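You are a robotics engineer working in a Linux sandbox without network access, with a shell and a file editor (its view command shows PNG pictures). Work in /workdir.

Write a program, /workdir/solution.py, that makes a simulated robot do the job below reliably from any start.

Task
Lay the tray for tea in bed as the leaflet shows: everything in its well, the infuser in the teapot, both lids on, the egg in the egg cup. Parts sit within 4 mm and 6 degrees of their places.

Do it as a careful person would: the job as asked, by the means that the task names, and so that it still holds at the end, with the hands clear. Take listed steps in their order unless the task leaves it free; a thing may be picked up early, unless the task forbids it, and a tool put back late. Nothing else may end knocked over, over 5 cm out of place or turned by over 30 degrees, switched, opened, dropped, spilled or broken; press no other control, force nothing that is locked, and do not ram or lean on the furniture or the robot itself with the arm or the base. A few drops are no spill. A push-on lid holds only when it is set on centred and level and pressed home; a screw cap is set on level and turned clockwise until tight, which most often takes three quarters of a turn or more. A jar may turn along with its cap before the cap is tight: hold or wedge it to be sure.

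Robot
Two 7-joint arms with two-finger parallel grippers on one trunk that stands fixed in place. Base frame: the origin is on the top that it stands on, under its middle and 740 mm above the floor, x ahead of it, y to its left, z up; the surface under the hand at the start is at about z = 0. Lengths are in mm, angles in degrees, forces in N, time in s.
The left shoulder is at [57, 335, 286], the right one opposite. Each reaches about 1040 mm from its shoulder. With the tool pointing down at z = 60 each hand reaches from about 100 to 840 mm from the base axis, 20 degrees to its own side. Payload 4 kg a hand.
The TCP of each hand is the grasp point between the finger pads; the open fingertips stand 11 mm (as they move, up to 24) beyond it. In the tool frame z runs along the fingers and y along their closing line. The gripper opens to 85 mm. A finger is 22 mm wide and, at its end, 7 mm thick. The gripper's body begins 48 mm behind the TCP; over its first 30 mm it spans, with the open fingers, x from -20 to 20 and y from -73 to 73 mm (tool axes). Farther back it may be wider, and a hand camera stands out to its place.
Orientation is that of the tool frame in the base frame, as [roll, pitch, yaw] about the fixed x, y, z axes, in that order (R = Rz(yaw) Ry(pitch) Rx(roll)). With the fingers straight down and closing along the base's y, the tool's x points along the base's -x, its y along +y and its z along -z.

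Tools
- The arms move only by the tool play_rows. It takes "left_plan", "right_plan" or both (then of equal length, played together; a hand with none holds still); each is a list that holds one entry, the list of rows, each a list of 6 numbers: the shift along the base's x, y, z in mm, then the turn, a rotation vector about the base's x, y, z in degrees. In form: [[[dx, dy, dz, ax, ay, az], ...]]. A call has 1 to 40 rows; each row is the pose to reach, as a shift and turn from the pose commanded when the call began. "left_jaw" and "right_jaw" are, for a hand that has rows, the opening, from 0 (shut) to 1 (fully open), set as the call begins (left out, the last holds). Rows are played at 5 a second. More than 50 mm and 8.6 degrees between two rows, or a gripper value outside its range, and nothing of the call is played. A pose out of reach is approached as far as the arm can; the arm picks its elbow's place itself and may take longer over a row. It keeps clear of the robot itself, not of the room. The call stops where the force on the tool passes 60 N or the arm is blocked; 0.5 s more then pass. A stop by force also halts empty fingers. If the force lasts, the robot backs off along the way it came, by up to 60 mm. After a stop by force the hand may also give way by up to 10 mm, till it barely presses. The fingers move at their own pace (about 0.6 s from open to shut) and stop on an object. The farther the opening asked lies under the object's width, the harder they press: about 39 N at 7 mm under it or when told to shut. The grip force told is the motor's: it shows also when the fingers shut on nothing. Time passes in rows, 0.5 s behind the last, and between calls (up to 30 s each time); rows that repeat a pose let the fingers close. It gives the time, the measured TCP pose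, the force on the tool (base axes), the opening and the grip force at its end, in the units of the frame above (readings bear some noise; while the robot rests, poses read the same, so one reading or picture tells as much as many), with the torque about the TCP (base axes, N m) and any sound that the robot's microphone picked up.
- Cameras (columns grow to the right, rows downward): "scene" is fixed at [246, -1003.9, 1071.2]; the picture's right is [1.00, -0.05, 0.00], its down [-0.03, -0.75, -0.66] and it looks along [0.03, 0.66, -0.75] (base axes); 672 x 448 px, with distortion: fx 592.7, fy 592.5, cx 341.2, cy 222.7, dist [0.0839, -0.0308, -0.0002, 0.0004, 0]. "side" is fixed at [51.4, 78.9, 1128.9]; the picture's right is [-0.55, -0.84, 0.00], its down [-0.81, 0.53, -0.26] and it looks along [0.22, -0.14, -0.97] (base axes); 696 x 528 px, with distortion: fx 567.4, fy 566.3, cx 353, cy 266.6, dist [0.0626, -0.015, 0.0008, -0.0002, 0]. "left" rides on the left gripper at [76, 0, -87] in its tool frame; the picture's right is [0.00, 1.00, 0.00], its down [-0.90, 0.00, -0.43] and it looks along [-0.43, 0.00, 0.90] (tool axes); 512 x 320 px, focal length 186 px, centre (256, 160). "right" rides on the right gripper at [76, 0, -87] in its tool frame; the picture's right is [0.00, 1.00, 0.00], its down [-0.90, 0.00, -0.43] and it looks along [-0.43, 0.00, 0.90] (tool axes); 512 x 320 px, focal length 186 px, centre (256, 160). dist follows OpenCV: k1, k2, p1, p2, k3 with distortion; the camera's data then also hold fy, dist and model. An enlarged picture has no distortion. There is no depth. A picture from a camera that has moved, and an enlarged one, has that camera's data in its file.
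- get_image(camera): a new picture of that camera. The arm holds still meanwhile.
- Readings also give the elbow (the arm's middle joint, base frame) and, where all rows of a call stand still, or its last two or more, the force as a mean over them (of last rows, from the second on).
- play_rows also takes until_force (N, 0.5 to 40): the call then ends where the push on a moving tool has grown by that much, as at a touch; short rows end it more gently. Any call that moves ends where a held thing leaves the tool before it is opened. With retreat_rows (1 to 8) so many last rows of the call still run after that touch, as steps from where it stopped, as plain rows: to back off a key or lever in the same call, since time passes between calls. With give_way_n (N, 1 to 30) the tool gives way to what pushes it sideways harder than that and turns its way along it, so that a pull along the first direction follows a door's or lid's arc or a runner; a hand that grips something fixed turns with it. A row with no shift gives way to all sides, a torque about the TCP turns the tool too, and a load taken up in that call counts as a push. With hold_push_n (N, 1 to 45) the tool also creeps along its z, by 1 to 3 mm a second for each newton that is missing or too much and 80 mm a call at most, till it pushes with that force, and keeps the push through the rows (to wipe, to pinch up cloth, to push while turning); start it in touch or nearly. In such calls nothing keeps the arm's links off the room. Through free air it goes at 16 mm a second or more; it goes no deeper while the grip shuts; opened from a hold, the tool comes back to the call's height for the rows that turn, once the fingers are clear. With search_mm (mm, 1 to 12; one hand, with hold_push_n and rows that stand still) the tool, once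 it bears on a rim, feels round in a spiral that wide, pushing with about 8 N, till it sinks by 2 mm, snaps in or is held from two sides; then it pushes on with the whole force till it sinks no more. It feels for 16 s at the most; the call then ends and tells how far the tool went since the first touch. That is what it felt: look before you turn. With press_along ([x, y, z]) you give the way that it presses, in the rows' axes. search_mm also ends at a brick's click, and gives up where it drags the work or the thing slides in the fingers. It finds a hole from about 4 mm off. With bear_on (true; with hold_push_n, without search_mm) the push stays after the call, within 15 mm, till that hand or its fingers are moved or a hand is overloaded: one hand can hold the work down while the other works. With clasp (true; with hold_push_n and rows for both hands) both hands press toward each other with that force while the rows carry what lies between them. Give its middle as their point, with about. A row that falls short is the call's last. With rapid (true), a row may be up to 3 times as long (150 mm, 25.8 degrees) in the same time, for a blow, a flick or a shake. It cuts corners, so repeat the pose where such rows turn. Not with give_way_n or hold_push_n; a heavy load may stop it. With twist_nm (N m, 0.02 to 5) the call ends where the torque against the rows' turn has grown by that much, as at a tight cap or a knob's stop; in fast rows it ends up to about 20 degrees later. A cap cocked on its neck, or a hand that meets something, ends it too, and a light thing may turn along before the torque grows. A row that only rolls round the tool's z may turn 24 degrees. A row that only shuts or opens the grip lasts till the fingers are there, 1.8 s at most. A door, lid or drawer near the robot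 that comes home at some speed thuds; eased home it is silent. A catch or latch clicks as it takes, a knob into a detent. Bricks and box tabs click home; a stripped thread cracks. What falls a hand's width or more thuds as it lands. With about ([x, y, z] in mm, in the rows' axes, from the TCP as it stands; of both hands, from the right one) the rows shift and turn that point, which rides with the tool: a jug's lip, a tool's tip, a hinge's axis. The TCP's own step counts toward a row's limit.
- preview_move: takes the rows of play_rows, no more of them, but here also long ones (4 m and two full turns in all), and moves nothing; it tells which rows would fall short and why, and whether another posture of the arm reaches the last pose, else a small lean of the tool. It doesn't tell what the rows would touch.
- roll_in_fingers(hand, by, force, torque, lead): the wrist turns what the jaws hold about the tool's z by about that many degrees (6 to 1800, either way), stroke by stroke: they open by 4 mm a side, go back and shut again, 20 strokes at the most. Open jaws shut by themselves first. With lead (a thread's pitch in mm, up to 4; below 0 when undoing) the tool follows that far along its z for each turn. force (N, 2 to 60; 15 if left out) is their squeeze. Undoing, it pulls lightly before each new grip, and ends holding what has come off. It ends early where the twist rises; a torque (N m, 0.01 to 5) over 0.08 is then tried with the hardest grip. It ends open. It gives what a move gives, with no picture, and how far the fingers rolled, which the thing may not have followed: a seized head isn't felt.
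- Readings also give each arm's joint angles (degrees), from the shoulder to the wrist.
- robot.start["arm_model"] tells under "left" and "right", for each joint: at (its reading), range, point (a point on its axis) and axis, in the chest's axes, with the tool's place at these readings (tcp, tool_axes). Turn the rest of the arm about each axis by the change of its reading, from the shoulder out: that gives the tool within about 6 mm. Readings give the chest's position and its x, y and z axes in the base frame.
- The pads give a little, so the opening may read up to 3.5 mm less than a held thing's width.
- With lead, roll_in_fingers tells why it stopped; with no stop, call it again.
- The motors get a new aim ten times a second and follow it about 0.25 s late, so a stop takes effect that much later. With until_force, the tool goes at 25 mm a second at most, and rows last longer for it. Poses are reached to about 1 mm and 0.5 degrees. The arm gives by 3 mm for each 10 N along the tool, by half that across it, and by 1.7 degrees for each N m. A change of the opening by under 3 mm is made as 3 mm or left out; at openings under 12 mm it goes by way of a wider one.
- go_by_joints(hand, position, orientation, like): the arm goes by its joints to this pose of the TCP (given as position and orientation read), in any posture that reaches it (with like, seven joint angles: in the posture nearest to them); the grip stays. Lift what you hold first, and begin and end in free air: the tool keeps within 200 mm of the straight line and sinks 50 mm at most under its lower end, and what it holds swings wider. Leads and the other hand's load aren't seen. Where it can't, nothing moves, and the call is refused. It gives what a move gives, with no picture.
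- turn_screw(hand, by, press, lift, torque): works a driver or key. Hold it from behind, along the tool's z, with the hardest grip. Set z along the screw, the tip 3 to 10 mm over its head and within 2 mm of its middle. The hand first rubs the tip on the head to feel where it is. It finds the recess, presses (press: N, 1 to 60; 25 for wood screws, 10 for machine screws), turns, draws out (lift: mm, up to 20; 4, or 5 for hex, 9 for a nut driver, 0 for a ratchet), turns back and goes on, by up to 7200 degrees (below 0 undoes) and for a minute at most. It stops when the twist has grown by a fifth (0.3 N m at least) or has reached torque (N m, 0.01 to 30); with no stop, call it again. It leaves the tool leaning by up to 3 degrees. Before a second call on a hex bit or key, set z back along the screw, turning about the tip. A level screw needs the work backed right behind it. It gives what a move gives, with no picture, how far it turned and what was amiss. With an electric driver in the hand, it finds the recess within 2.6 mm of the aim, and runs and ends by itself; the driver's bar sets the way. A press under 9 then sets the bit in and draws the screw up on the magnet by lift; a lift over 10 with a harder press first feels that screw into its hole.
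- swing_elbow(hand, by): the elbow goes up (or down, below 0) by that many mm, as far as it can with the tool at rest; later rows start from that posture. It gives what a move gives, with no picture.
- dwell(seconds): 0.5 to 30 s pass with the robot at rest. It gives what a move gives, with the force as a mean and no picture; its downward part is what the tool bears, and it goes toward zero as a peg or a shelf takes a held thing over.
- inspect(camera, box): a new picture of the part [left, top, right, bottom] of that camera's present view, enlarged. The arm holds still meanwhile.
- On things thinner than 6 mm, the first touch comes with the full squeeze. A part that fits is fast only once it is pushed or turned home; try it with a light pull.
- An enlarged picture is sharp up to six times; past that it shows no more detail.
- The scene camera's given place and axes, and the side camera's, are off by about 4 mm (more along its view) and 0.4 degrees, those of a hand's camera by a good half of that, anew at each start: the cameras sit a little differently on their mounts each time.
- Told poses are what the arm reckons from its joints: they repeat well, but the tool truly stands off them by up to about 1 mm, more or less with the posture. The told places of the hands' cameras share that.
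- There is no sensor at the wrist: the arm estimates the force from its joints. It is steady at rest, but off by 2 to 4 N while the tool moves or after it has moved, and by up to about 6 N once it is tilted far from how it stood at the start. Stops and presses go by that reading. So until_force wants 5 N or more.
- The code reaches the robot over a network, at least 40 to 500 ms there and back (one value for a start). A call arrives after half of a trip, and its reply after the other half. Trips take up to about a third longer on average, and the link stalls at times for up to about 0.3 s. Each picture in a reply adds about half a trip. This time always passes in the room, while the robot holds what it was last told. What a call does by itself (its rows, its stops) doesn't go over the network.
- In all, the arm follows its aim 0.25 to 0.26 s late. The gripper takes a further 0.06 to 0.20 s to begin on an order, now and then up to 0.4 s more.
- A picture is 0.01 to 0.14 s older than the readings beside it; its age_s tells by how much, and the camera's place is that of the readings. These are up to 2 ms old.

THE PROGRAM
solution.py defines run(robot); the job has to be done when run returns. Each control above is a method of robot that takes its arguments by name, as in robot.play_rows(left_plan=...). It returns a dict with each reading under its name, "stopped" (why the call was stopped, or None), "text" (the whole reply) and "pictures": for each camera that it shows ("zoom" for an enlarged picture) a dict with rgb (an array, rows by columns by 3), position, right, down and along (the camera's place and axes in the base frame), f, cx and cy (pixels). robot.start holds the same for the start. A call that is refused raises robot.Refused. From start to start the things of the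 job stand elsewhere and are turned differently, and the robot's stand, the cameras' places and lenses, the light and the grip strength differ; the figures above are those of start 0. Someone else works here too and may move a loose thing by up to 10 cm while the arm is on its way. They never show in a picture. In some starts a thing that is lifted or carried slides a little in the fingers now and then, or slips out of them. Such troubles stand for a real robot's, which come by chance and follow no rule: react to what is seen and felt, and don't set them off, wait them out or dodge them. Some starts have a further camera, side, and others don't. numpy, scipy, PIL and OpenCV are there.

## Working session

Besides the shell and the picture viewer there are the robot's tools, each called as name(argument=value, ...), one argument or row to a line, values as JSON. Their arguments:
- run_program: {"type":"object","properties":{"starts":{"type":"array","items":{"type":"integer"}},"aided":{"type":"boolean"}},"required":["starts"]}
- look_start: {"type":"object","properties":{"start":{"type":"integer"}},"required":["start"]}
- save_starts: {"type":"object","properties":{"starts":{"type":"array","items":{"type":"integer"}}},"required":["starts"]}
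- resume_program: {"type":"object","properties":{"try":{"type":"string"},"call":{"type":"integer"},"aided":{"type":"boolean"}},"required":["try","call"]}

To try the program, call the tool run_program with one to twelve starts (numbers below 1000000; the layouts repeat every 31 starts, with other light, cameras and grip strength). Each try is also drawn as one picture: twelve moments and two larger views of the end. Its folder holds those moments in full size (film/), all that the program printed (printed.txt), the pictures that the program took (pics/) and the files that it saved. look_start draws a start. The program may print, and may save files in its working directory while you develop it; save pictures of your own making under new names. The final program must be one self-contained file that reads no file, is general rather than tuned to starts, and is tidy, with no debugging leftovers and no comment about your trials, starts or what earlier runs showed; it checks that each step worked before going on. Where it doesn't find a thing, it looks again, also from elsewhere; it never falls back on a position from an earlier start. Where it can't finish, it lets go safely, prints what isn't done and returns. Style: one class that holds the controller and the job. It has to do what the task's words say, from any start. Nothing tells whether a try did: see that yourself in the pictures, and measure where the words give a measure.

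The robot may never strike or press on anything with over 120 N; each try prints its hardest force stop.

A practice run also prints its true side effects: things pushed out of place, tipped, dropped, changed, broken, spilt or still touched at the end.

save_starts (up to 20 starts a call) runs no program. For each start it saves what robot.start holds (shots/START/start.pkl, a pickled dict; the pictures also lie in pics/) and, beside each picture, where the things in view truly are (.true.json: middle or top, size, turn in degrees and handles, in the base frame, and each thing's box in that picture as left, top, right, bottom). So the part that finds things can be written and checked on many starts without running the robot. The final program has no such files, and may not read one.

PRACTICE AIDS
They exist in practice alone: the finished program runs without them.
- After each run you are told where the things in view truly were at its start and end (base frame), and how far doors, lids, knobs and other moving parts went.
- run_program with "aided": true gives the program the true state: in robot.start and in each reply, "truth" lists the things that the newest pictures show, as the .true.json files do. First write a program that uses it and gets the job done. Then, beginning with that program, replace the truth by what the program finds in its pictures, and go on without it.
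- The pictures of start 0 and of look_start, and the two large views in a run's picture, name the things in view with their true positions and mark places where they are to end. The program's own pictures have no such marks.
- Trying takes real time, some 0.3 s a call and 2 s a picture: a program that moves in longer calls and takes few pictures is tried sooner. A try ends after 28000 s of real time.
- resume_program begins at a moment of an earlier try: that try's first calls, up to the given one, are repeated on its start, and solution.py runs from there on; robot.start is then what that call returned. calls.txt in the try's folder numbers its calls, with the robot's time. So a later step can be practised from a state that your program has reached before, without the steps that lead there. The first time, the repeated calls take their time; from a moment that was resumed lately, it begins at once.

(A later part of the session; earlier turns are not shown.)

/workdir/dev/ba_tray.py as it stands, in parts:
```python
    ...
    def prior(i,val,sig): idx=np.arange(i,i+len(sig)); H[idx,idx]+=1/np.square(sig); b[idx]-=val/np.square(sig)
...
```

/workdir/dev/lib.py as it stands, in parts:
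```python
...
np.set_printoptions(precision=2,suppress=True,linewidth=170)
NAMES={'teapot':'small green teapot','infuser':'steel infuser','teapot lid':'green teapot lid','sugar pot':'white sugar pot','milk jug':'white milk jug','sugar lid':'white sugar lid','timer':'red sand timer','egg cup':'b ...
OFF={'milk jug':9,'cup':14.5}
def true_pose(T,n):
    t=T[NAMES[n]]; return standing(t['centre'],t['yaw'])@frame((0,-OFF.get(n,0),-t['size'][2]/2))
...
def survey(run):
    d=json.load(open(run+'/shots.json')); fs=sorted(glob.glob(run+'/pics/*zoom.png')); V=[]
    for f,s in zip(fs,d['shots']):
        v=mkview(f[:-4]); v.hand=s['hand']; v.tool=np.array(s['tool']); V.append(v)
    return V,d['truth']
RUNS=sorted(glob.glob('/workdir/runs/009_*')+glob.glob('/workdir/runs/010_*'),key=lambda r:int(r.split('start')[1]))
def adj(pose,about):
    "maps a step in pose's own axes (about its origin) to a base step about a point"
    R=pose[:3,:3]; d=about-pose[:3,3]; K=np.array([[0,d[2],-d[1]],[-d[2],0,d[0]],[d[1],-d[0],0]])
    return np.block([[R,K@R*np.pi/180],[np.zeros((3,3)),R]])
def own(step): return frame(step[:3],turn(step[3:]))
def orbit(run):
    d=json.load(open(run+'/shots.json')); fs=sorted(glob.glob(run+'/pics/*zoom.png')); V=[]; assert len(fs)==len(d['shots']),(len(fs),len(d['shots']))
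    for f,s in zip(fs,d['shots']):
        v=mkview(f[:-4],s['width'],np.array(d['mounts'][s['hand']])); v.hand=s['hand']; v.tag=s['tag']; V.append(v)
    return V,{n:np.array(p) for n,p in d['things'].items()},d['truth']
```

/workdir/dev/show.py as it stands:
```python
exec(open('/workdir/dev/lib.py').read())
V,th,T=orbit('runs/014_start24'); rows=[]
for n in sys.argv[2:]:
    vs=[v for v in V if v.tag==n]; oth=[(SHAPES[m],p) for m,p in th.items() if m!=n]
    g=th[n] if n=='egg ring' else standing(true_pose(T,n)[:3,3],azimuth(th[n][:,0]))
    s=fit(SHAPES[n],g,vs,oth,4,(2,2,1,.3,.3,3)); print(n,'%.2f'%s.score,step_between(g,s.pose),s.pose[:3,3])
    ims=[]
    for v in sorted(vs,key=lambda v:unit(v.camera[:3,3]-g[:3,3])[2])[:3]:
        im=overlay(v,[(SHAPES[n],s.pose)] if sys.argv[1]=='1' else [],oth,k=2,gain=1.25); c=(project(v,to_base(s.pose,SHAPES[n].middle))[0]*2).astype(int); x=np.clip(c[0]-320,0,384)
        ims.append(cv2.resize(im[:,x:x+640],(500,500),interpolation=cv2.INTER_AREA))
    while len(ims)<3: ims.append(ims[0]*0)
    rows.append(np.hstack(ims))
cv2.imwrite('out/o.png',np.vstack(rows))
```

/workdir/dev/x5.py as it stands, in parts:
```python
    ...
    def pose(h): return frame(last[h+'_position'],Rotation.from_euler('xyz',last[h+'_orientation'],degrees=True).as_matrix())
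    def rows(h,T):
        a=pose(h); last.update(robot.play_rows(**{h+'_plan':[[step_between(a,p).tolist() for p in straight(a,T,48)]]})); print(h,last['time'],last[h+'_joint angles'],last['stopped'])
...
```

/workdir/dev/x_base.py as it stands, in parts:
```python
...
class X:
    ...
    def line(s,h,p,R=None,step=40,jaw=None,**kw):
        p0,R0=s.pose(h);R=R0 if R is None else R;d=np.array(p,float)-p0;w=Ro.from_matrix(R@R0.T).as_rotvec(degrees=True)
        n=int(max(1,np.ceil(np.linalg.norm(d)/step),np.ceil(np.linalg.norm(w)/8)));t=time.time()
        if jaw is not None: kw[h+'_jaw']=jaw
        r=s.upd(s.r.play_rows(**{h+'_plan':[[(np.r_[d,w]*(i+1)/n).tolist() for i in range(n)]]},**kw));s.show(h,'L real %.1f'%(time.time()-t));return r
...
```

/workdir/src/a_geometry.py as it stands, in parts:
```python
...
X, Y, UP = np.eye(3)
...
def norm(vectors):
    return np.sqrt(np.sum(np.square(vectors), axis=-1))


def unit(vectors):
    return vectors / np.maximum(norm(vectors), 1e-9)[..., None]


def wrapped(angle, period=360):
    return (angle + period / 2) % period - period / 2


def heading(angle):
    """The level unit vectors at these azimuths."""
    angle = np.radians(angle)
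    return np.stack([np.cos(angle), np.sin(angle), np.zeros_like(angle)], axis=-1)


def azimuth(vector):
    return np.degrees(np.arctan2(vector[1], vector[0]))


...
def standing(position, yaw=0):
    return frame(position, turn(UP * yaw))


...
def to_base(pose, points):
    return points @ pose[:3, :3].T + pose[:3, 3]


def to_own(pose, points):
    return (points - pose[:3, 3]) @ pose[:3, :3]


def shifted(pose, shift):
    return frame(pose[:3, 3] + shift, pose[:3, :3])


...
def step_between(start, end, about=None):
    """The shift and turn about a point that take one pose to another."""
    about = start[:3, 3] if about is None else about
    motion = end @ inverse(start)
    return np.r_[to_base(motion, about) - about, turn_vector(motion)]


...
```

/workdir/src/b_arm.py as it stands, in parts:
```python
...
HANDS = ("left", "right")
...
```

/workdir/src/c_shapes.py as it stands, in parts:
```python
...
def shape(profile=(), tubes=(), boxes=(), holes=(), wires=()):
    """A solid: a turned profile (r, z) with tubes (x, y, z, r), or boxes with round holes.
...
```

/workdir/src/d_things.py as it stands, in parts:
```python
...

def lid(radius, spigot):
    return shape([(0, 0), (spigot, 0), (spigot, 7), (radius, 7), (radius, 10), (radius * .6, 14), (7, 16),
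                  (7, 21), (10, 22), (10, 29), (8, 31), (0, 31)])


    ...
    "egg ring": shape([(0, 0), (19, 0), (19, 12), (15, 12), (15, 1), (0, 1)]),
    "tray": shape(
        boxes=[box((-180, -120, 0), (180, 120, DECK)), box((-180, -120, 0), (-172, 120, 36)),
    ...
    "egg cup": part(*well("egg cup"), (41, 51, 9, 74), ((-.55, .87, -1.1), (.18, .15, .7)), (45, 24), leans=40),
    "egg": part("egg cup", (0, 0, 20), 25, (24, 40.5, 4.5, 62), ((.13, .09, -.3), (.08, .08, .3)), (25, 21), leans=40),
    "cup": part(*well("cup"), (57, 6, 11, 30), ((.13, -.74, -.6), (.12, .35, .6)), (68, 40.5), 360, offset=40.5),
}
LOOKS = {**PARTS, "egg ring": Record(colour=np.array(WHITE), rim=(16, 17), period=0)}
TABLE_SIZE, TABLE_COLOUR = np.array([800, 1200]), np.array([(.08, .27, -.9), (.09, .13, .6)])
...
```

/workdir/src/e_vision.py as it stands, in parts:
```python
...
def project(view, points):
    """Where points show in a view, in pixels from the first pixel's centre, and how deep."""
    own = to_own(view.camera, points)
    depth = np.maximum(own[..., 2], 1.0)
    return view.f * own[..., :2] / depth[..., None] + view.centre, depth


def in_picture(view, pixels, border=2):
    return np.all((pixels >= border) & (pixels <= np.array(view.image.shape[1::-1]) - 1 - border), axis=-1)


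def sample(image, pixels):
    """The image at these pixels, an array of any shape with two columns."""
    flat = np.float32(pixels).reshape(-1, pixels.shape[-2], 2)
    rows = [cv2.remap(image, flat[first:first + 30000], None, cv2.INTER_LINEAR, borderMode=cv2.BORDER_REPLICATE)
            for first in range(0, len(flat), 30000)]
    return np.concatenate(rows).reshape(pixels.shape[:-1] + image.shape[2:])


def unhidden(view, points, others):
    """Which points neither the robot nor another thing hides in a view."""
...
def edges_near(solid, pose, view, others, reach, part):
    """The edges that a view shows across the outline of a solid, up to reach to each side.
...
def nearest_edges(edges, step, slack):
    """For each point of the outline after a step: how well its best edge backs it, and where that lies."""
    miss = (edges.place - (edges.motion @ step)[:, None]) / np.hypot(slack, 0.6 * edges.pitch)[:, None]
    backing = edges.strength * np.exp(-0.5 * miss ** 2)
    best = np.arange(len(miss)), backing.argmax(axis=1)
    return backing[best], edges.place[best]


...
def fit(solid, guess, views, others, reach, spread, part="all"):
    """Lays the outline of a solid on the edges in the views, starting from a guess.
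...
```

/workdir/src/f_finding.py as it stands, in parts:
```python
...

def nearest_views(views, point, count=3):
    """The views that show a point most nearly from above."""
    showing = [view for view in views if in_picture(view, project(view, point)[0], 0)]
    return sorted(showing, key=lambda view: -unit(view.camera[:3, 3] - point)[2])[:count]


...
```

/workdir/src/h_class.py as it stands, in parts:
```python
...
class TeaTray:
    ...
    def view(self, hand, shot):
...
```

View /workdir/out/o1.png

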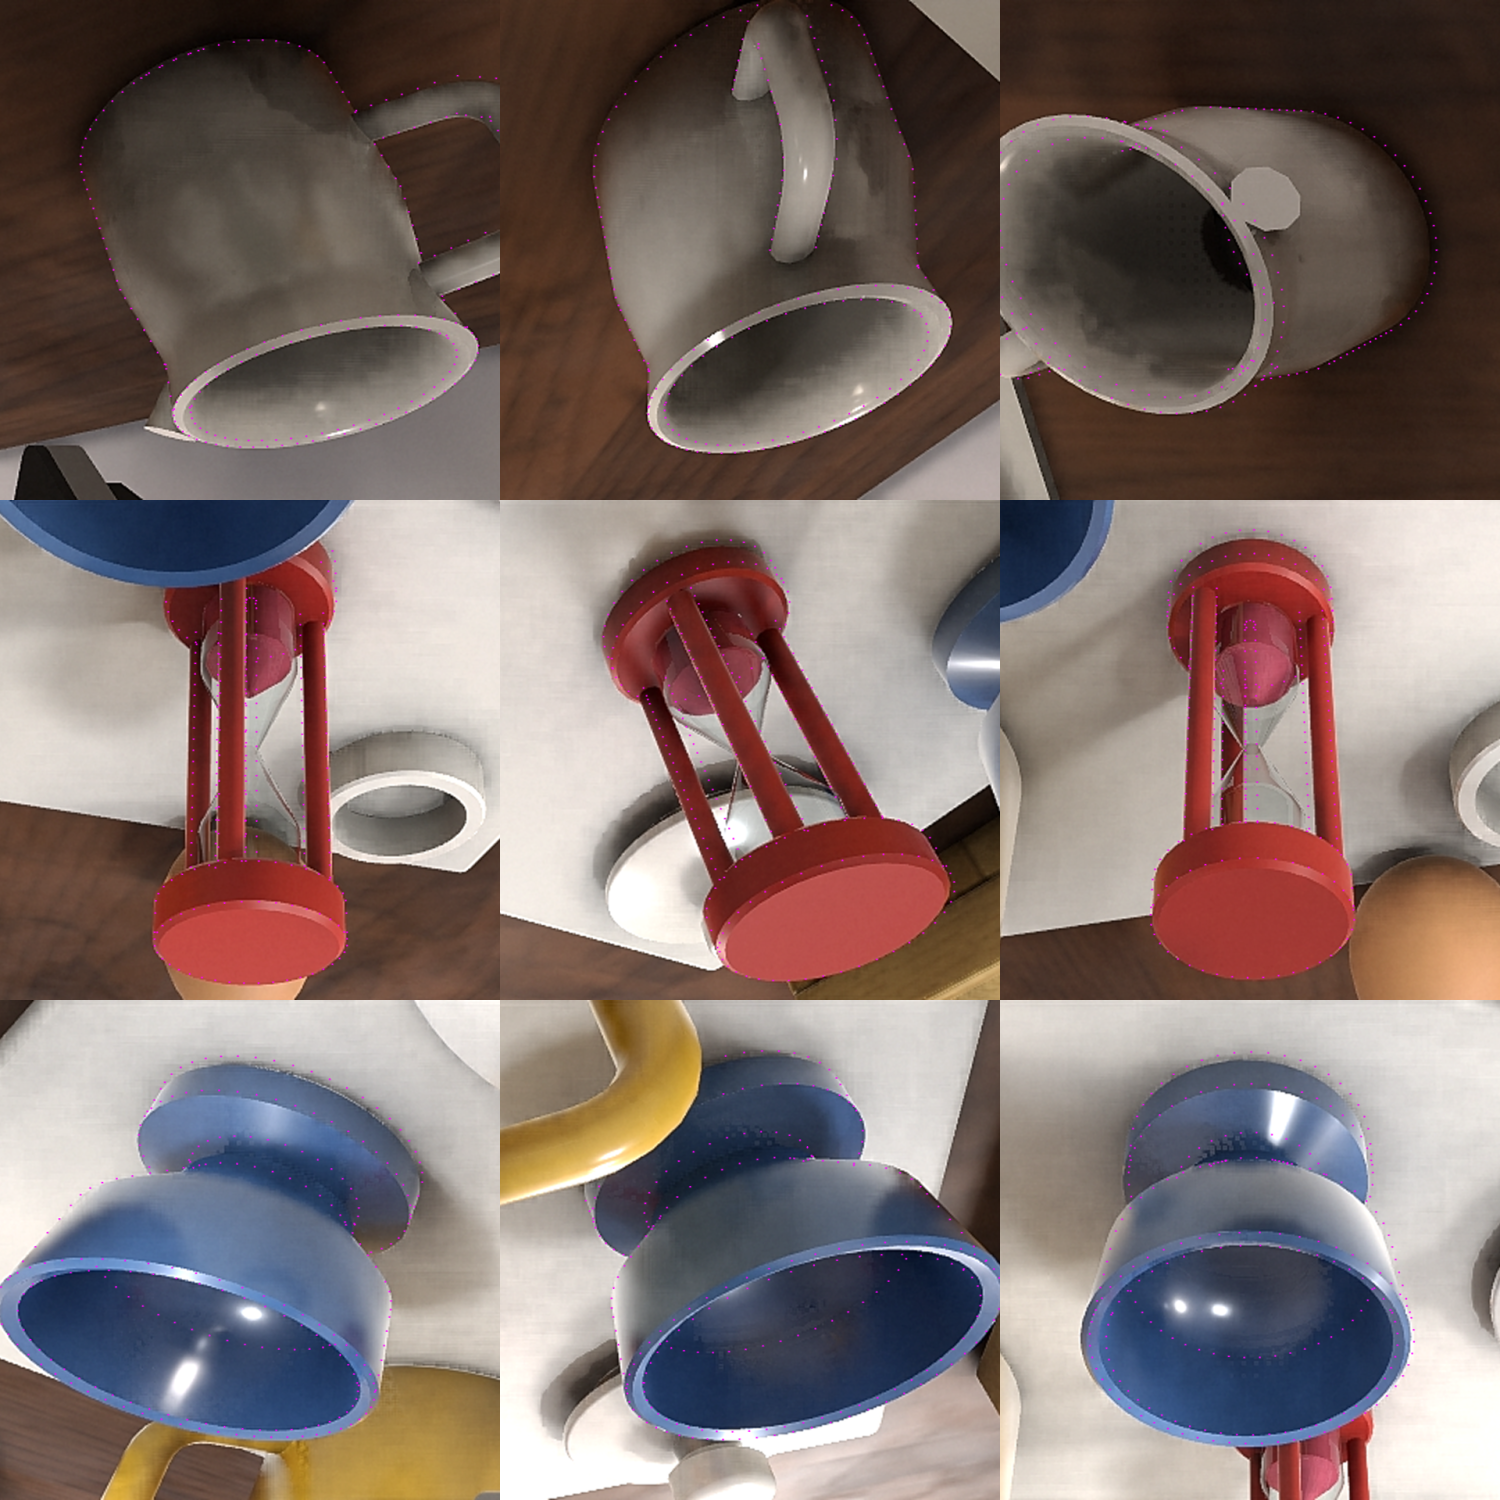

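View /workdir/out/o.png

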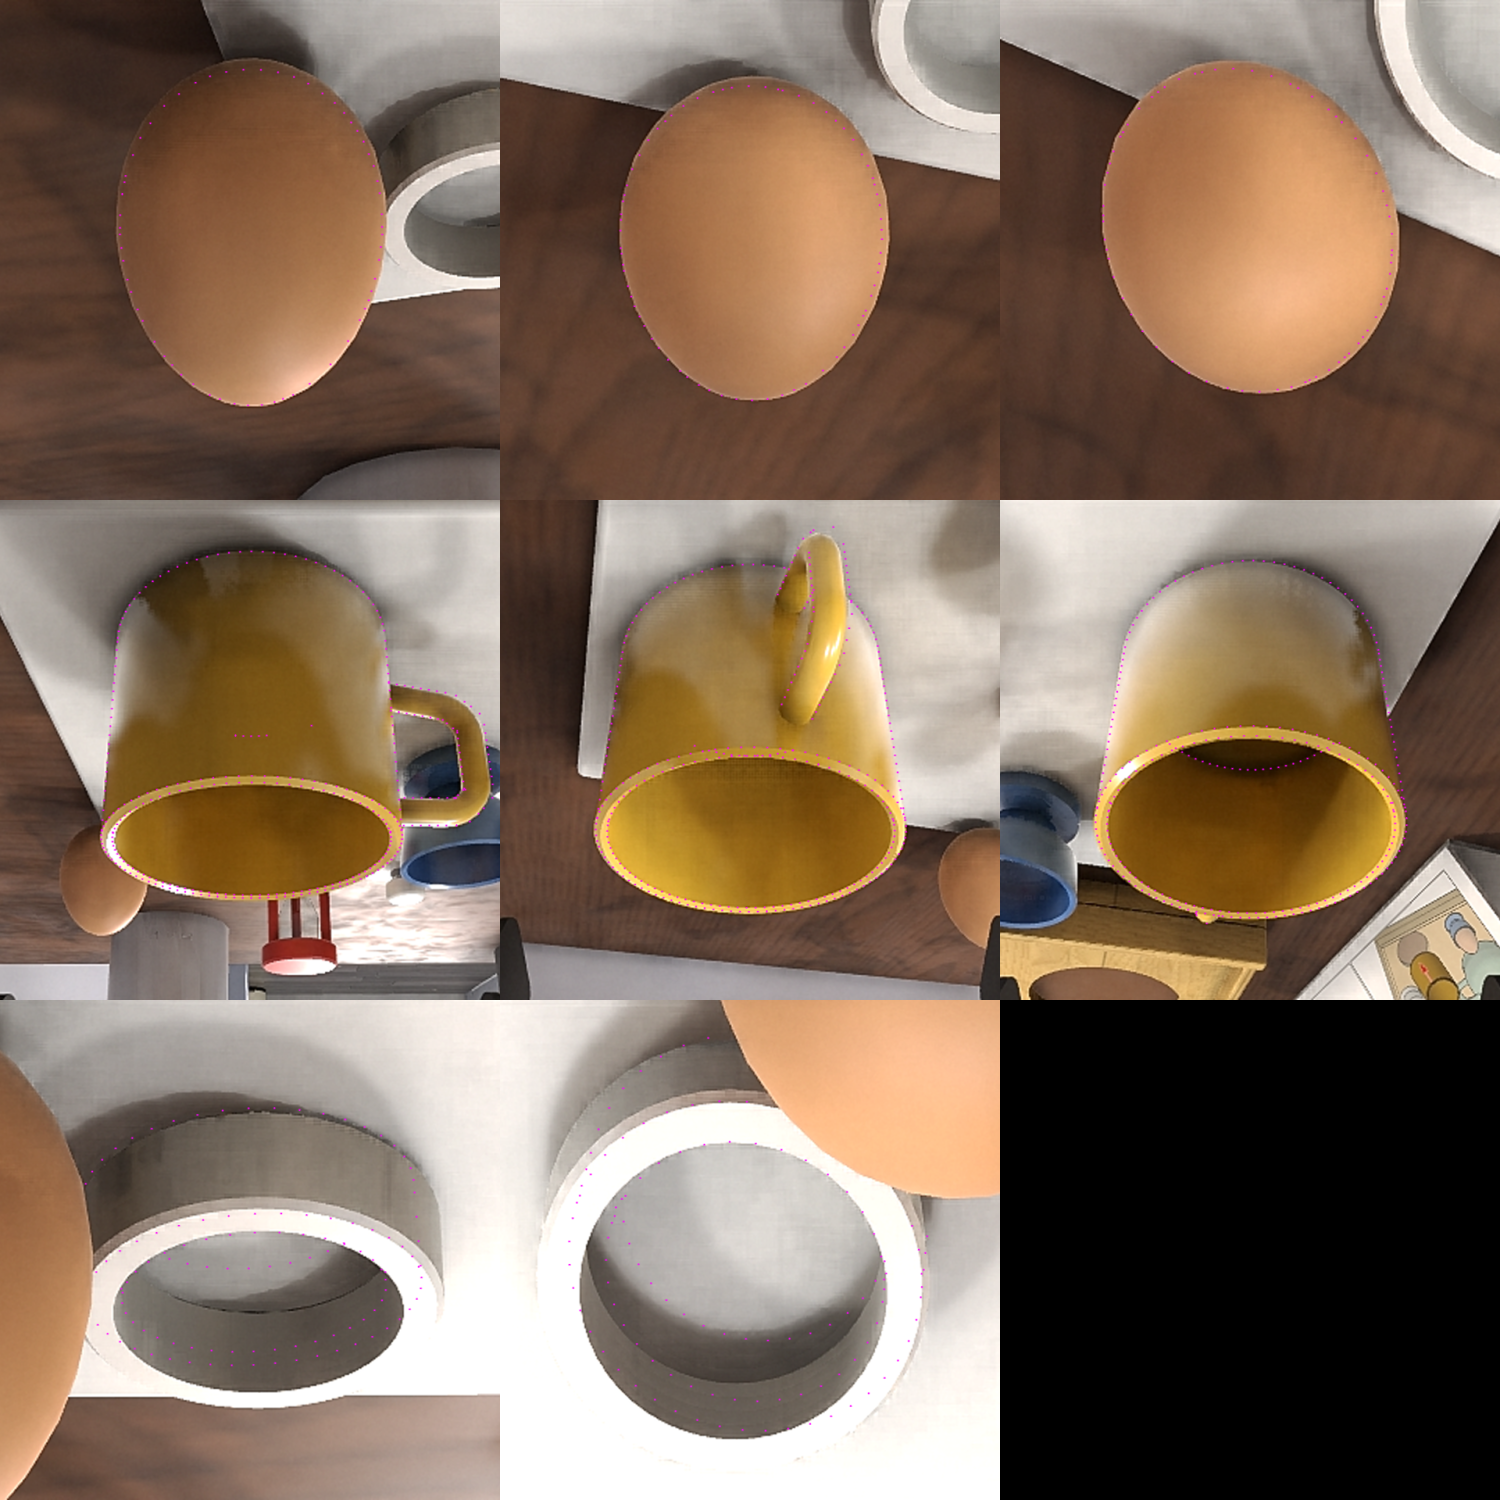

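```bash
cd /workdir && cat > dev/ba_shapes.py <<'E'
exec(open('/workdir/dev/lib.py').read())
import pickle,scipy.sparse as sp
def lidp(R,s): return [(0,0),(s-1.5,0),(s,1.5),(s,7),(R,7),(R,9.5),(R-1,10.5),(7,15),(7,19),(10,21),(10,29),(8,31),(0,31)]
D={
'teapot':([(0,0),(44,0),(46,2),(46,12),(52,20),(56,32),(56,50),(50,64),(35,84),(34,86),(34,91),(33,92),(30.5,92),(30.5,84)],[(47,63),(53,50),(53,32),(43,12),(43,4),(0,4)],
  [[(49,0,70,5),(74,0,75,5),(87,0,64,5),(87,0,44,5),(81,0,38,5),(57,0,31,5)],[(-55,0,37,11),(-70,0,46,9),(-75,0,56,8),(-79,0,72,7),(-90,0,85,5.5)]]),
'infuser':([(0,0),(25,0),(27,2),(27,52),(34,52),(34,55),(25,55)],[(25,2),(0,2)],[]),
'teapot lid':(lidp(34,23),[],[]),'sugar lid':(lidp(29,23),[],[]),
'sugar pot':([(0,0),(27,0),(29,2),(29,49),(28.3,50),(26.3,50)],[(26.3,4),(0,4)],[]),
'milk jug':([(0,0),(24,0),(26,2),(26,35),(22.3,56),(24,67),(23.6,68),(21.5,68)],[(19.8,56),(23.5,35),(23.5,4),(0,4)],[[(0,22,57,3.3),(0,39,58,3.3),(0,45,51,3.3),(0,45,32,3.3),(0,40,26,3.3),(0,26,22,3.3)]]),
'timer':([(0,0),(15,0),(16,1),(16,6),(15,7),(1,7),(1,71),(15,71),(16,72),(16,77),(15,78),(0,78)],[],[[(*12.5*heading(a)[:2],z,2.2) for z in (7,71)] for a in (0,120,240)]),
'egg cup':([(0,0),(19.5,0),(21,1.5),(21,8),(13,11),(13,16),(23,28),(25,43),(24.5,45),(22.5,45)],[(20,30),(10,21),(0,20)],[]),
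'egg':([(0,0)]+[(20.8*np.sin(a)*(1+.1*np.cos(a)),28.5-28.5*np.cos(a)) for a in np.linspace(0,np.pi,19)[1:-1]]+[(0,57)],[],[]),
'cup':([(0,0),(40,0),(42,2),(42,67),(41,68),(38.5,68)],[(38.5,5),(0,5)],[[(0,42,55,4),(0,60,56,4),(0,66,50,4),(0,66,27,4),(0,60,21,4),(0,42,17,4)]]),
'egg ring':([(0,0),(20,0),(20,13),(19,14),(15.5,14)],[(15.5,.5),(0,.5)],[])}
KNOWN={'teapot':(56,92),'infuser':(34,55),'teapot lid':(34,31),'sugar lid':(29,31),'sugar pot':(29,50),'milk jug':(26,68),'timer':(16,78),'cup':(42,68),'egg cup':(25,45)}
R={r:orbit('runs/'+r) for r in ('013_start3','014_start24')}
idx={};prior=[]
def var(k,s):
    if k not in idx: idx[k]=np.arange(len(prior),len(prior)+len(s)); prior.extend(s)
    return idx[k]
x=np.zeros(4000)
for n,(p,inner,tubes) in D.items():
    for i,(r,z) in enumerate(p):
        K=KNOWN.get(n,(-1,-1)); var((n,'v',i),[1e-3 if r==0 else .1 if r==K[0] else .8,1e-3 if z==0 else .05 if z==K[1] else .8])
    for t,tube in enumerate(tubes):
        for i,c in enumerate(tube): var((n,'t',0 if n=='timer' else t,0 if n=='timer' else i),[2,2 if n!='timer' else 1e-3,.6])
def current(n):
    p,inner,tubes=D[n]; P=np.array([np.array(v)+x[idx[n,'v',i]] for i,v in enumerate(p)]); P[:,0]=np.maximum(P[:,0],0); TT=[]
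    for t,tube in enumerate(tubes):
        L=[]
        for i,c in enumerate(tube):
            d=x[idx[n,'t',0 if n=='timer' else t,0 if n=='timer' else i]]; o=unit(np.array([c[0],c[1],0.])); L.append(np.array(c,float)+np.r_[o*d[0]+UP*d[1],d[2]])
        TT.append(np.array(L))
    return P,shape(np.vstack([P]+([inner] if inner else [])),TT),TT
def near_poly(Q,C):
    a,d=C[:-1],np.diff(C,axis=0); t=np.clip(np.einsum('ijk,jk->ij',Q[:,None]-a,d)/np.maximum((d*d).sum(1),1e-9),0,1); e=norm(Q[:,None]-a-t[...,None]*d); j=e.argmin(1); i=np.arange(len(Q)); return j,t[i,j],e[i,j]
base={}
for r,(V,th,T) in R.items():
    for n in D: base[r,n]=standing(th[n][:3,3]*(1,1,0)+UP*8,0) if n=='egg ring' else standing(true_pose(T,n)[:3,3]*(1,1,0)+UP*8*(true_pose(T,n)[2,3]>4),azimuth(th[n][:,0]))
    for v in V: v.cam0=v.camera.copy()
for it,(reach,slack) in enumerate([(4,1.2),(4,1),(3,.8),(3,.6),(2.5,.5),(2,.4),(2,.3),(2,.3),(2,.3)]):
    S={n:current(n) for n in D}; rows=[];cols=[];vals=[];rhs=[];N=0;sc={}
    for r,(V,th,T) in R.items():
        poses={n:base[r,n]@own(x[var((r,n),[1,1,2 if n=='egg' else .4,.05,.05,3])]) for n in D}
        for k,v in enumerate(V):
            if v.tag not in D: continue
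            n=v.tag; pose=poses[n]; P,sol,TT=S[n]; im,iv,ia=var((r,v.hand),[1,1,1.5,.15,.15,.15]),var((r,k),[.25]*3+[.04]*3),var((r,v.hand,'arm'),[.5]*3)
            v.camera=shifted(v.cam0@own(x[im])@own(x[iv]),x[ia])
            e=edges_near(sol,pose,v,[(S[m][1],q) for m,q in poses.items() if m!=n],reach,'all')
            if e is None: continue
            b,pl=nearest_edges(e,np.zeros(6),slack); sc.setdefault(n,[]).append(nearest_edges(e,np.zeros(6),.3)[0].mean()); w=np.sqrt(b*min(1,60/len(b)))/.2; about=to_base(pose,sol.middle); m=len(b); ar=np.arange(m)
            def add(rr,cc,vv): rr,cc,vv=np.broadcast_arrays(rr,cc,vv); rows.append(N+rr.ravel()); cols.append(cc.ravel()); vals.append((vv*w[rr]).ravel())
            add(ar[:,None],idx[r,n],e.motion@adj(pose,about)); Jc=-e.motion@adj(v.camera,about); add(ar[:,None],im,Jc); add(ar[:,None],iv,Jc); add(ar[:,None],ia,-e.motion[:,:3])
            Q=to_own(pose,e.points); A=e.motion[:,:3]@pose[:3,:3]; o=unit(Q*(1,1,0)); j,t,d=near_poly(np.c_[norm(Q[:,:2]),Q[:,2]],P); on=d<.02; G=np.c_[(A*o).sum(1),A[:,2]]
            for s,ww in ((0,1-t),(1,t)): add(ar[on,None],np.array([idx[n,'v',q+s] for q in j[on]]).reshape(-1,2),(G*ww[:,None])[on])
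            if TT:
                nn=[near_poly(Q,C[:,:3]) for C in TT]; which=np.argmin([q[2] for q in nn],0)
                for i in ar[~on]:
                    C=TT[which[i]]; jj,tt,dd=(q[i] for q in nn[which[i]]); c=C[jj]*(1-tt)+C[jj+1]*tt
                    if dd>c[3]+1: continue
                    for s,ww in ((0,1-tt),(1,tt)): add(np.full(3,i),idx[n,'t',0 if n=='timer' else which[i],0 if n=='timer' else jj+s],ww*np.array([A[i]@unit(c[:3]*(1,1,0)),A[i,2],np.sign(A[i]@(Q[i]-c[:3]))]))
            rhs.append(w*pl); N+=m
    M=len(prior); J=sp.csr_matrix((np.concatenate(vals),(np.concatenate(rows),np.concatenate(cols))),(N,M)); Pi=np.array(prior)**-2.; H=(J.T@J).toarray()+np.diag(Pi)
    x[:M]+=np.linalg.solve(H,J.T@np.concatenate(rhs)-Pi*x[:M]); print(it,' '.join('%.2f'%np.mean(s) for s in sc.values()))
for n in D:
    P,_,TT=current(n); print(n,[tuple(np.round(p,1).tolist()) for p in P])
    for C in TT[:2]: print('   ',[tuple(np.round(p,1).tolist()) for p in C])
for r in R:
    for h in HANDS: print(r,h,x[idx[r,h]],x[idx[r,h,'arm']])
    print({n:x[idx[r,n]][:3].round(1).tolist() for n in D})
print('view noise',np.std([x[i] for k,i in idx.items() if len(k)==2 and isinstance(k[1],int)],0))
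E
time python dev/ba_shapes.py
```

```text
0 0.39 0.52 0.44 0.40 0.47 0.34 0.34 0.35 0.46 0.36 0.24
1 0.48 0.78 0.68 0.49 0.58 0.44 0.52 0.46 0.84 0.47 0.35
2 0.59 0.79 0.71 0.56 0.66 0.60 0.59 0.59 0.85 0.64 0.37
3 0.65 0.80 0.71 0.66 0.71 0.65 0.66 0.73 0.85 0.71 0.33
4 0.68 0.80 0.71 0.76 0.74 0.65 0.64 0.75 0.85 0.75 0.40
5 0.68 0.80 0.71 0.77 0.75 0.65 0.65 0.76 0.85 0.77 0.48
6 0.68 0.81 0.71 0.78 0.75 0.65 0.66 0.76 0.85 0.77 0.47
7 0.63 0.81 0.71 0.78 0.75 0.65 0.66 0.76 0.85 0.77 0.49
8 0.68 0.81 0.71 0.78 0.75 0.65 0.66 0.76 0.85 0.77 0.48
teapot [(0.0, 0.0), (44.0, 0.0), (46.1, 2.1), (45.6, 12.3), (51.0, 21.1), (55.9, 32.6), (56.0, 52.4), (52.6, 62.1), (35.5, 83.9), (35.3, 86.4), (33.6, 92.6), (32.2, 92.0), (30.0, 92.0), (31.2, 83.3)]
    [(49.3, 0.0, 69.1, 5.0), (74.9, 0.0, 75.0, 5.1), (85.7, 0.0, 66.2, 5.0), (87.7, 0.0, 47.3, 4.7), (81.8, 0.0, 38.1, 4.5), (57.1, 0.0, 30.4, 4.5)]
    [(-54.8, 0.0, 37.3, 10.3), (-71.4, 0.0, 45.8, 8.6), (-74.6, 0.0, 53.6, 7.9), (-79.0, 0.0, 74.0, 6.4), (-89.5, 0.0, 85.4, 5.5)]
infuser [(0.0, 0.0), (23.9, 0.0), (27.3, 3.2), (27.4, 52.0), (33.9, 52.3), (34.1, 55.0), (25.4, 55.0)]
teapot lid [(0.0, 0.0), (21.5, 0.0), (23.0, 1.5), (23.0, 7.0), (34.0, 6.8), (33.9, 9.3), (33.1, 10.0), (6.9, 15.0), (7.4, 19.9), (9.9, 21.8), (9.9, 29.0), (8.3, 31.0), (0.0, 31.0)]
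sugar lid [(0.0, 0.0), (21.5, 0.0), (23.3, 1.4), (23.0, 7.0), (29.0, 7.3), (28.9, 9.2), (28.8, 9.8), (6.8, 15.3), (6.8, 19.4), (9.9, 22.2), (9.9, 29.1), (8.8, 31.0), (0.0, 31.0)]
sugar pot [(0.0, -0.0), (27.7, -0.0), (29.1, 2.0), (29.0, 49.0), (29.1, 50.0), (25.5, 50.0)]
milk jug [(0.0, 0.0), (25.6, -0.0), (26.1, 1.0), (26.0, 34.1), (22.1, 55.4), (24.1, 67.0), (22.7, 68.0), (22.5, 68.1)]
    [(0.0, 22.0, 56.2, 3.1), (0.0, 39.0, 56.5, 3.2), (0.0, 44.1, 51.5, 3.2), (0.0, 44.1, 31.9, 3.1), (0.0, 39.9, 25.9, 3.2), (0.0, 26.3, 21.3, 3.1)]
timer [(0.0, 0.0), (15.0, -0.0), (15.9, 0.8), (15.9, 7.8), (15.4, 6.7), (1.3, 6.3), (0.6, 71.0), (15.0, 71.0), (16.0, 70.0), (16.0, 76.9), (15.0, 78.0), (0.0, 78.0)]
    [(12.8, 0.0, 7.0, 2.1), (12.8, 0.0, 71.0, 2.1)]
    [(-6.4, 11.1, 7.0, 2.1), (-6.4, 11.1, 71.0, 2.1)]
egg cup [(0.0, 0.0), (19.2, 0.0), (20.9, 1.8), (20.9, 8.8), (12.9, 11.3), (12.6, 16.4), (22.9, 27.8), (25.4, 45.0), (24.5, 45.0), (22.6, 45.0)]
egg [(0.0, 0.0), (4.0, 0.4), (7.8, 1.7), (11.3, 3.8), (14.6, 6.9), (17.0, 10.1), (19.0, 13.9), (20.4, 18.2), (21.2, 23.3), (21.2, 28.6), (20.5, 33.5), (19.1, 38.7), (17.2, 43.2), (14.9, 47.1), (12.5, 50.3), (9.7, 53.0), (6.4, 55.1), (3.3, 56.6), (0.0, 57.0)]
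cup [(0.0, 0.0), (40.0, 0.0), (42.0, 1.9), (42.0, 68.1), (41.0, 68.0), (38.4, 68.0)]
    [(0.0, 41.8, 56.1, 4.0), (0.0, 59.9, 56.1, 4.0), (0.0, 65.7, 50.8, 3.9), (0.0, 65.7, 27.6, 4.0), (0.0, 60.6, 20.2, 3.4), (0.0, 42.3, 15.7, 3.6)]
egg ring [(0.0, -0.0), (20.3, 0.0), (20.0, 12.8), (19.0, 14.0), (16.2, 12.8)]
013_start3 left [ 0.1   0.05  0.73  0.04 -0.    0.03] [-0.12 -0.12  0.03]
013_start3 right [ 0.44 -0.11  0.23 -0.08 -0.09 -0.09] [-0.34 -0.17 -0.04]
{'teapot': [0.4, -0.2, 0.1], 'infuser': [0.1, 0.4, -0.4], 'teapot lid': [0.3, -0.2, 0.2], 'sugar lid': [0.1, -0.1, -0.1], 'sugar pot': [0.5, -0.1, -0.1], 'milk jug': [-0.2, 0.2, 0.4], 'timer': [0.2, -0.1, 0.1], 'egg cup': [0.1, 0.4, -0.5], 'egg': [0.2, 0.0, -0.6], 'cup': [-0.3, -0.5, -0.1], 'egg ring': [-0.2, 0.1, 0.3]}
014_start24 left [-0.11  0.01  0.25  0.09  0.05  0.03] [ 0.28 -0.46 -0.27]
014_start24 right [ 0.58 -0.16 -0.18 -0.04  0.1  -0.01] [-0.14  0.07 -0.19]
{'teapot': [0.5, 0.2, -0.0], 'infuser': [0.4, 0.1, -0.5], 'teapot lid': [-0.1, -0.1, -0.2], 'sugar lid': [-0.2, 0.3, -0.2], 'sugar pot': [-0.1, 0.4, 0.0], 'milk jug': [0.5, 0.9, 0.5], 'timer': [-0.1, -0.2, 0.4], 'egg cup': [-0.1, 0.1, -0.4], 'egg': [-0.3, -0.1, -0.5], 'cup': [0.3, -0.6, 0.1], 'egg ring': [0.0, -1.0, 0.6]}
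view noise [0.15 0.14 0.11 0.02 0.01 0.01]
real	0m9.077s
user	0m8.259s
sys	0m0.387s
```

```bash
cd /workdir && python - <<'E'
s=open('src/d_things.py').read()
a=s.index("def lid("); b=s.index('    "tray": shape(')
s=s[:a]+'''def lid(radius):
    return shape([(0, 0), (21.5, 0), (23, 1.5), (23, 7), (radius, 7), (radius, 9.3), (radius - .7, 10), (7, 15),
                  (7, 19.5), (10, 22), (10, 29), (8.5, 31), (0, 31)])


SHAPES = {
    "teapot": shape(
        [(0, 0), (44, 0), (46, 2), (46, 12), (51, 21), (56, 33), (56, 52), (52.6, 62), (35.6, 84), (35.2, 87),
         (33.6, 92), (30, 92), (31, 83), (48, 61), (52, 52), (52, 33), (42, 12), (42, 4), (0, 4)],
        [[(49, 0, 69, 5), (75, 0, 75, 5), (86, 0, 66, 5), (87.5, 0, 47, 4.7), (82, 0, 38, 4.5), (57, 0, 30.5, 4.5)],
         [(-55, 0, 37, 10.3), (-71, 0, 46, 8.6), (-74.6, 0, 54, 8), (-79, 0, 74, 6.4), (-89.5, 0, 85.5, 5.5)]]),
    "infuser": shape([(0, 0), (24, 0), (27.4, 3.2), (27.4, 52), (34, 52), (34, 55), (25.4, 55), (25.4, 2), (0, 2)]),
    "teapot lid": lid(34),
    "sugar pot": shape([(0, 0), (27.5, 0), (29, 2), (29, 50), (25.5, 50), (25.5, 4), (0, 4)]),
    "milk jug": shape(
        [(0, 0), (25, 0), (26, 1), (26, 34), (22, 55.5), (24, 67), (22.7, 68), (21.3, 67), (19.5, 55), (23, 34), (23, 4),
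         (0, 4)],
        [[(0, 22, 56, 3.2), (0, 39, 56.5, 3.2), (0, 44, 51.5, 3.2), (0, 44, 32, 3.2), (0, 40, 26, 3.2), (0, 26, 21, 3.2)],
         [(0, -22, 59, 2), (0, -26.5, 64.5, 4)]]),
    "sugar lid": lid(29),
    "timer": shape([(0, 0), (15, 0), (16, 1), (16, 8), (1, 8), (1, 70), (16, 70), (16, 77), (15, 78), (0, 78)],
                   [[(*12.8 * heading(post)[:2], z, 2.1) for z in (9, 69)] for post in (0, 120, 240)]),
    "egg cup": shape([(0, 0), (19, 0), (21, 2), (21, 8.8), (13, 11.3), (12.6, 16.4), (23, 28), (25.4, 45), (22.6, 45),
                      (20.5, 30), (12, 22.5), (0, 20)]),
    "egg": shape([(21.2 * np.sin(a) * (1 + .1 * np.cos(a)), 28.5 - 28.5 * np.cos(a)) for a in np.linspace(0, np.pi, 19)]),
    "cup": shape(
        [(0, 0), (40, 0), (42, 2), (42, 68), (38.4, 68), (38.4, 5), (0, 5)],
        [[(0, 42, 56, 4), (0, 60, 56, 4), (0, 65.7, 51, 4), (0, 65.7, 27, 4), (0, 60.5, 20, 3.6), (0, 42, 16, 3.6)]]),
    "egg ring": shape([(0, 0), (20, 0), (20, 13), (19, 14), (16, 14), (16, .5), (0, .5)]),
'''+s[b:]
s=s.replace('rim=(16, 17)','rim=(14, 18)').replace("(25, 21), leans=40","(27, 21.5), leans=40")
open('src/d_things.py','w').write(s)
E
cat > /tmp/d.py <<'E'
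exec(open('/workdir/dev/lib.py').read())
ims=[]
for r in ('013_start3','014_start24'):
    V,th,T=orbit('runs/'+r); n='sugar pot'; oth=[(SHAPES[m],p) for m,p in th.items() if m!=n]
    for v in V:
        if v.tag!=n: continue
        g=true_pose(T,n); s=fit(SHAPES[n],g,[v],oth,4,(2,2,1,.3,.3,.001)); a=np.arange(-270,90,.25); z=np.arange(50,0,-.125)[::2]
        P=to_base(s.pose,29*heading(a)[None]+z[:,None,None]*UP); im=sample(v.image,project(v,P)[0]); e=to_own(s.pose,v.camera[:3,3])
        im*=((heading(a)@e)>29)[None,:,None]; im=np.uint8(np.clip(im[:,:,::-1]*1.3,0,255)).copy()
        for t in range(0,1440,60): cv2.line(im,(t,0),(t,15 if t%180 else 30),(255,0,255))
        print(r,'%.2f'%s.score,step_between(g,s.pose)[:3],round(azimuth(e)),round(np.degrees(np.arccos(unit(e)[2])))); 
        if abs(wrapped(azimuth(e)+90))<110: ims.append(im)
cv2.imwrite('out/o.png',np.vstack(ims))
E
python /tmp/d.py
```

```text
013_start3 0.72 [1.13 0.52 0.19] 26 25
013_start3 0.70 [ 0.83 -0.15  0.52] -125 29
013_start3 0.75 [ 0.7  -0.42  0.44] -95 41
014_start24 0.79 [0.3  1.3  0.47] -14 50
014_start24 0.75 [-0.73  1.11  0.32] 32 26
014_start24 0.86 [-1.09  0.06  0.32] 91 45
014_start24 0.77 [ 0.88 -0.48  0.16] -178 53
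014_start24 0.73 [0.77 0.28 0.17] -119 30
014_start24 0.75 [0.54 0.82 0.33] -59 41
```

View /workdir/out/o.png

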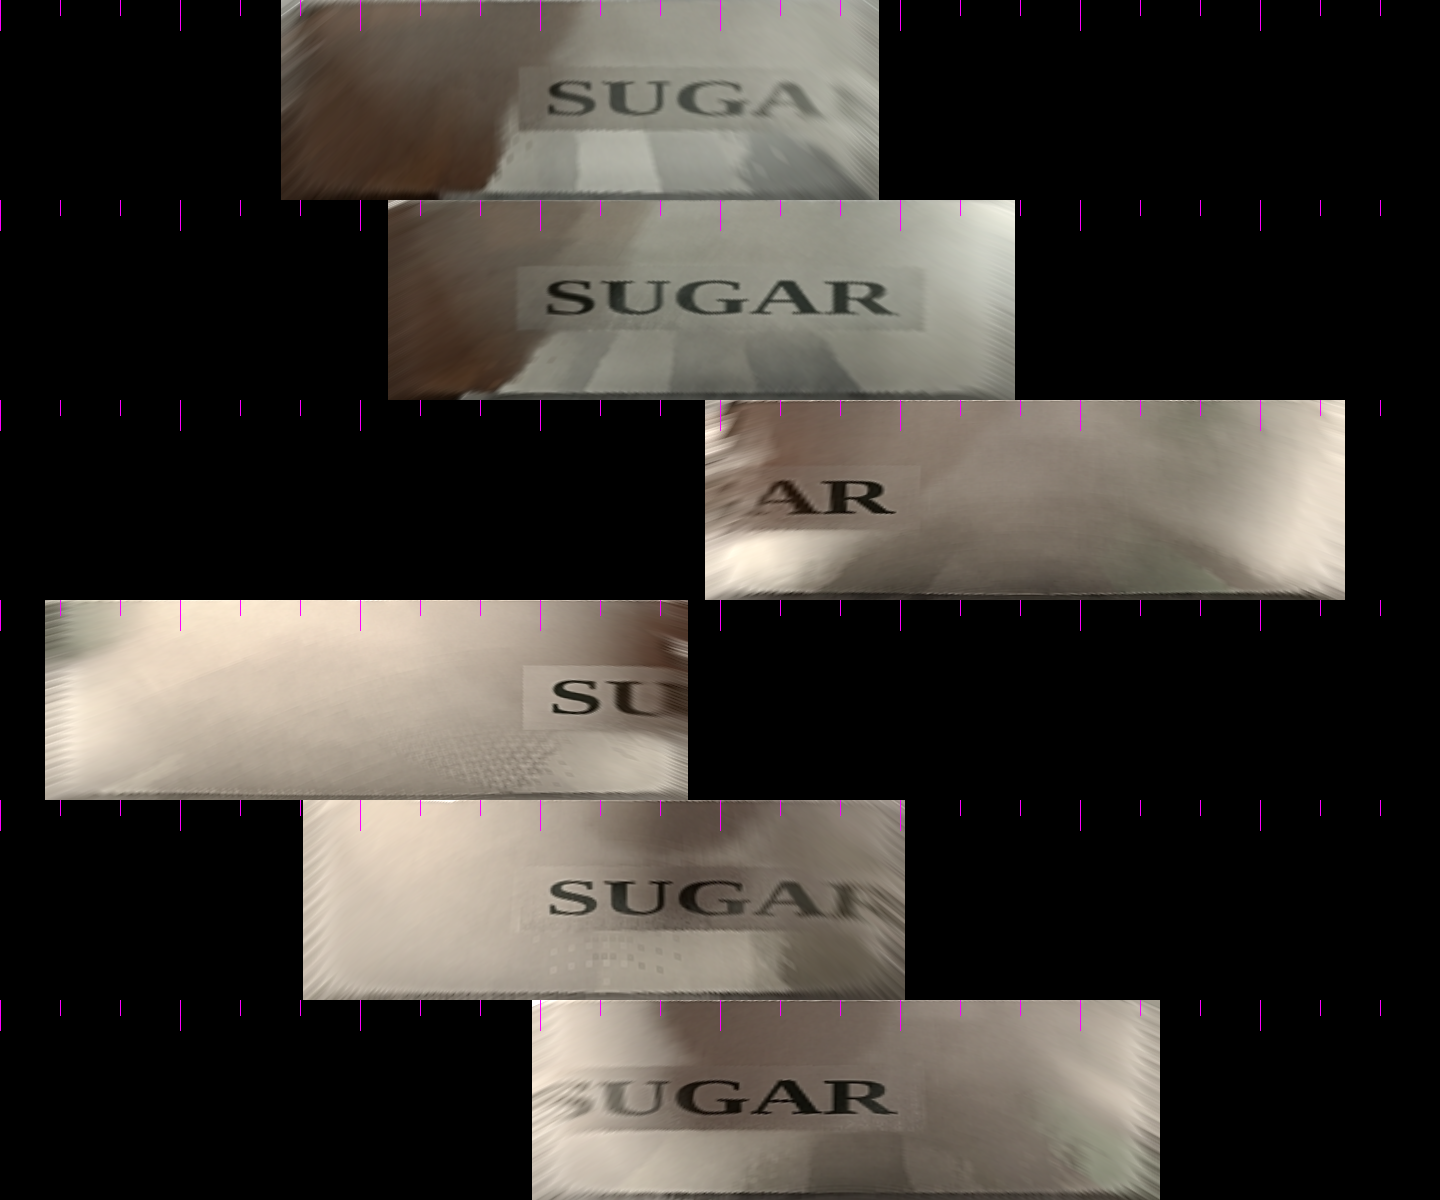

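```bash
cd /workdir && python - <<'E'
s=open('src/f_finding.py').read()
a=s.index("def nearest_views(")
s=s[:a]+'''def strokes(strip):
    """What stands out of an unrolled strip at the size of a pen stroke."""
    return cv2.GaussianBlur(strip, (0, 0), 1.0) - cv2.GaussianBlur(strip, (0, 0), 3.5)


@lru_cache(maxsize=None)
def lettering():
    """The word on the sugar pot's wall, unrolled in half degrees and half millimetres."""
    strip = np.zeros((31, 720), np.float32)
    for letter, first, last in zip("SUGAR", (453, 482, 518, 555, 592), (479, 515, 553, 591, 629)):
        glyph = cv2.putText(np.zeros((120, 120), np.uint8), letter, (10, 100), cv2.FONT_HERSHEY_TRIPLEX, 3, 1, 6)
        x, y, width, height = cv2.boundingRect(glyph)
        strip[6:24, first:last] = cv2.resize(np.float32(glyph[y:y + height, x:x + width]), (last - first, 18),
                                             interpolation=cv2.INTER_AREA)
    return strokes(strip)


def read_label(pose, view, others):
    """The sugar pot's pose, turned so that its word lies where a view shows it; and how well it does."""
    outward, word = heading(np.arange(0, 360, 0.5)), lettering()
    points = to_base(pose, 29.1 * outward + np.linspace(33, 18, 31)[:, None, None] * UP)
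    sight = unit(to_own(pose, view.camera[:3, 3]) - 29 * outward - 25 * UP)
    shown = (np.sum(sight * outward, axis=1) > 0.2) & unhidden(view, points[15], others)
    ink = -strokes(np.log(sample(view.image, project(view, points)[0]).sum(axis=2) + 12)) * shown
    shifts = (np.arange(720) + np.arange(720)[:, None]) % 720
    power = np.sum(word ** 2, axis=0)
    match = (word.T @ ink)[np.arange(720), shifts].sum(axis=1) / np.sqrt(
        (shown[shifts] @ power + 0.1 * power.sum()) * (np.sum(ink ** 2, axis=0)[shifts] @ (power > 1e-4) + 0.2))
    return pose @ standing((0, 0, 0), match.argmax() / 2), match.max()


'''+s[a:]
open('src/f_finding.py','w').write(s)
E
cat > /tmp/d.py <<'E'
exec(open('/workdir/dev/lib.py').read())
n='sugar pot'
def test(r,v,g,oth):
    s=fit(SHAPES[n],g,[v],oth,6,(3,3,3,.3,.3,.001))
    if s.score<.3: return
    e=to_own(s.pose,v.camera[:3,3]); p,m=read_label(s.pose@standing((0,0,0),77),v,oth)
    if m>.3: print(r[-7:],'fit %.2f side %4d inc %2d dist %3d match %.2f err %.1f'%(s.score,wrapped(azimuth(e)+90),np.degrees(np.arccos(unit(e)[2])),norm(e),m,step_between(g,p)[5]))
for r in ('013_start3','014_start24'):
    V,th,T=orbit('runs/'+r); oth=[(SHAPES[m],p) for m,p in th.items() if m!=n]
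    for v in V:
        if v.tag==n: test(r,v,true_pose(T,n),oth)
for r in RUNS:
    V,T=survey(r)
    if NAMES[n] not in T: continue
    g=true_pose(T,n); oth=[(SHAPES[m],true_pose(T,m)) for m in NAMES if m!=n and NAMES[m] in T]
    for v in V:
        if in_picture(v,project(v,g[:3,3])[0],20): test(r,v,g,oth)
E
python /tmp/d.py
```

```text
_start3 fit 0.70 side  -35 inc 29 dist 224 match 0.73 err 0.5
_start3 fit 0.75 side   -4 inc 40 dist 220 match 0.66 err -0.0
start24 fit 0.79 side   76 inc 49 dist 219 match 0.57 err -0.5
start24 fit 0.77 side  -88 inc 52 dist 218 match 0.69 err 0.5
start24 fit 0.73 side  -29 inc 30 dist 227 match 0.73 err 1.0
start24 fit 0.75 side   31 inc 40 dist 224 match 0.58 err 0.5
_start4 fit 0.76 side  -38 inc 42 dist 571 match 0.44 err -0.5
_start6 fit 0.73 side   62 inc 32 dist 496 match 0.38 err -2.5
_start6 fit 0.78 side   63 inc 20 dist 367 match 0.37 err -2.0
_start6 fit 0.74 side  -51 inc 37 dist 520 match 0.35 err -0.0
_start6 fit 0.73 side   62 inc 20 dist 366 match 0.35 err -2.0
_start8 fit 0.67 side   31 inc 30 dist 486 match 0.38 err 0.0
```

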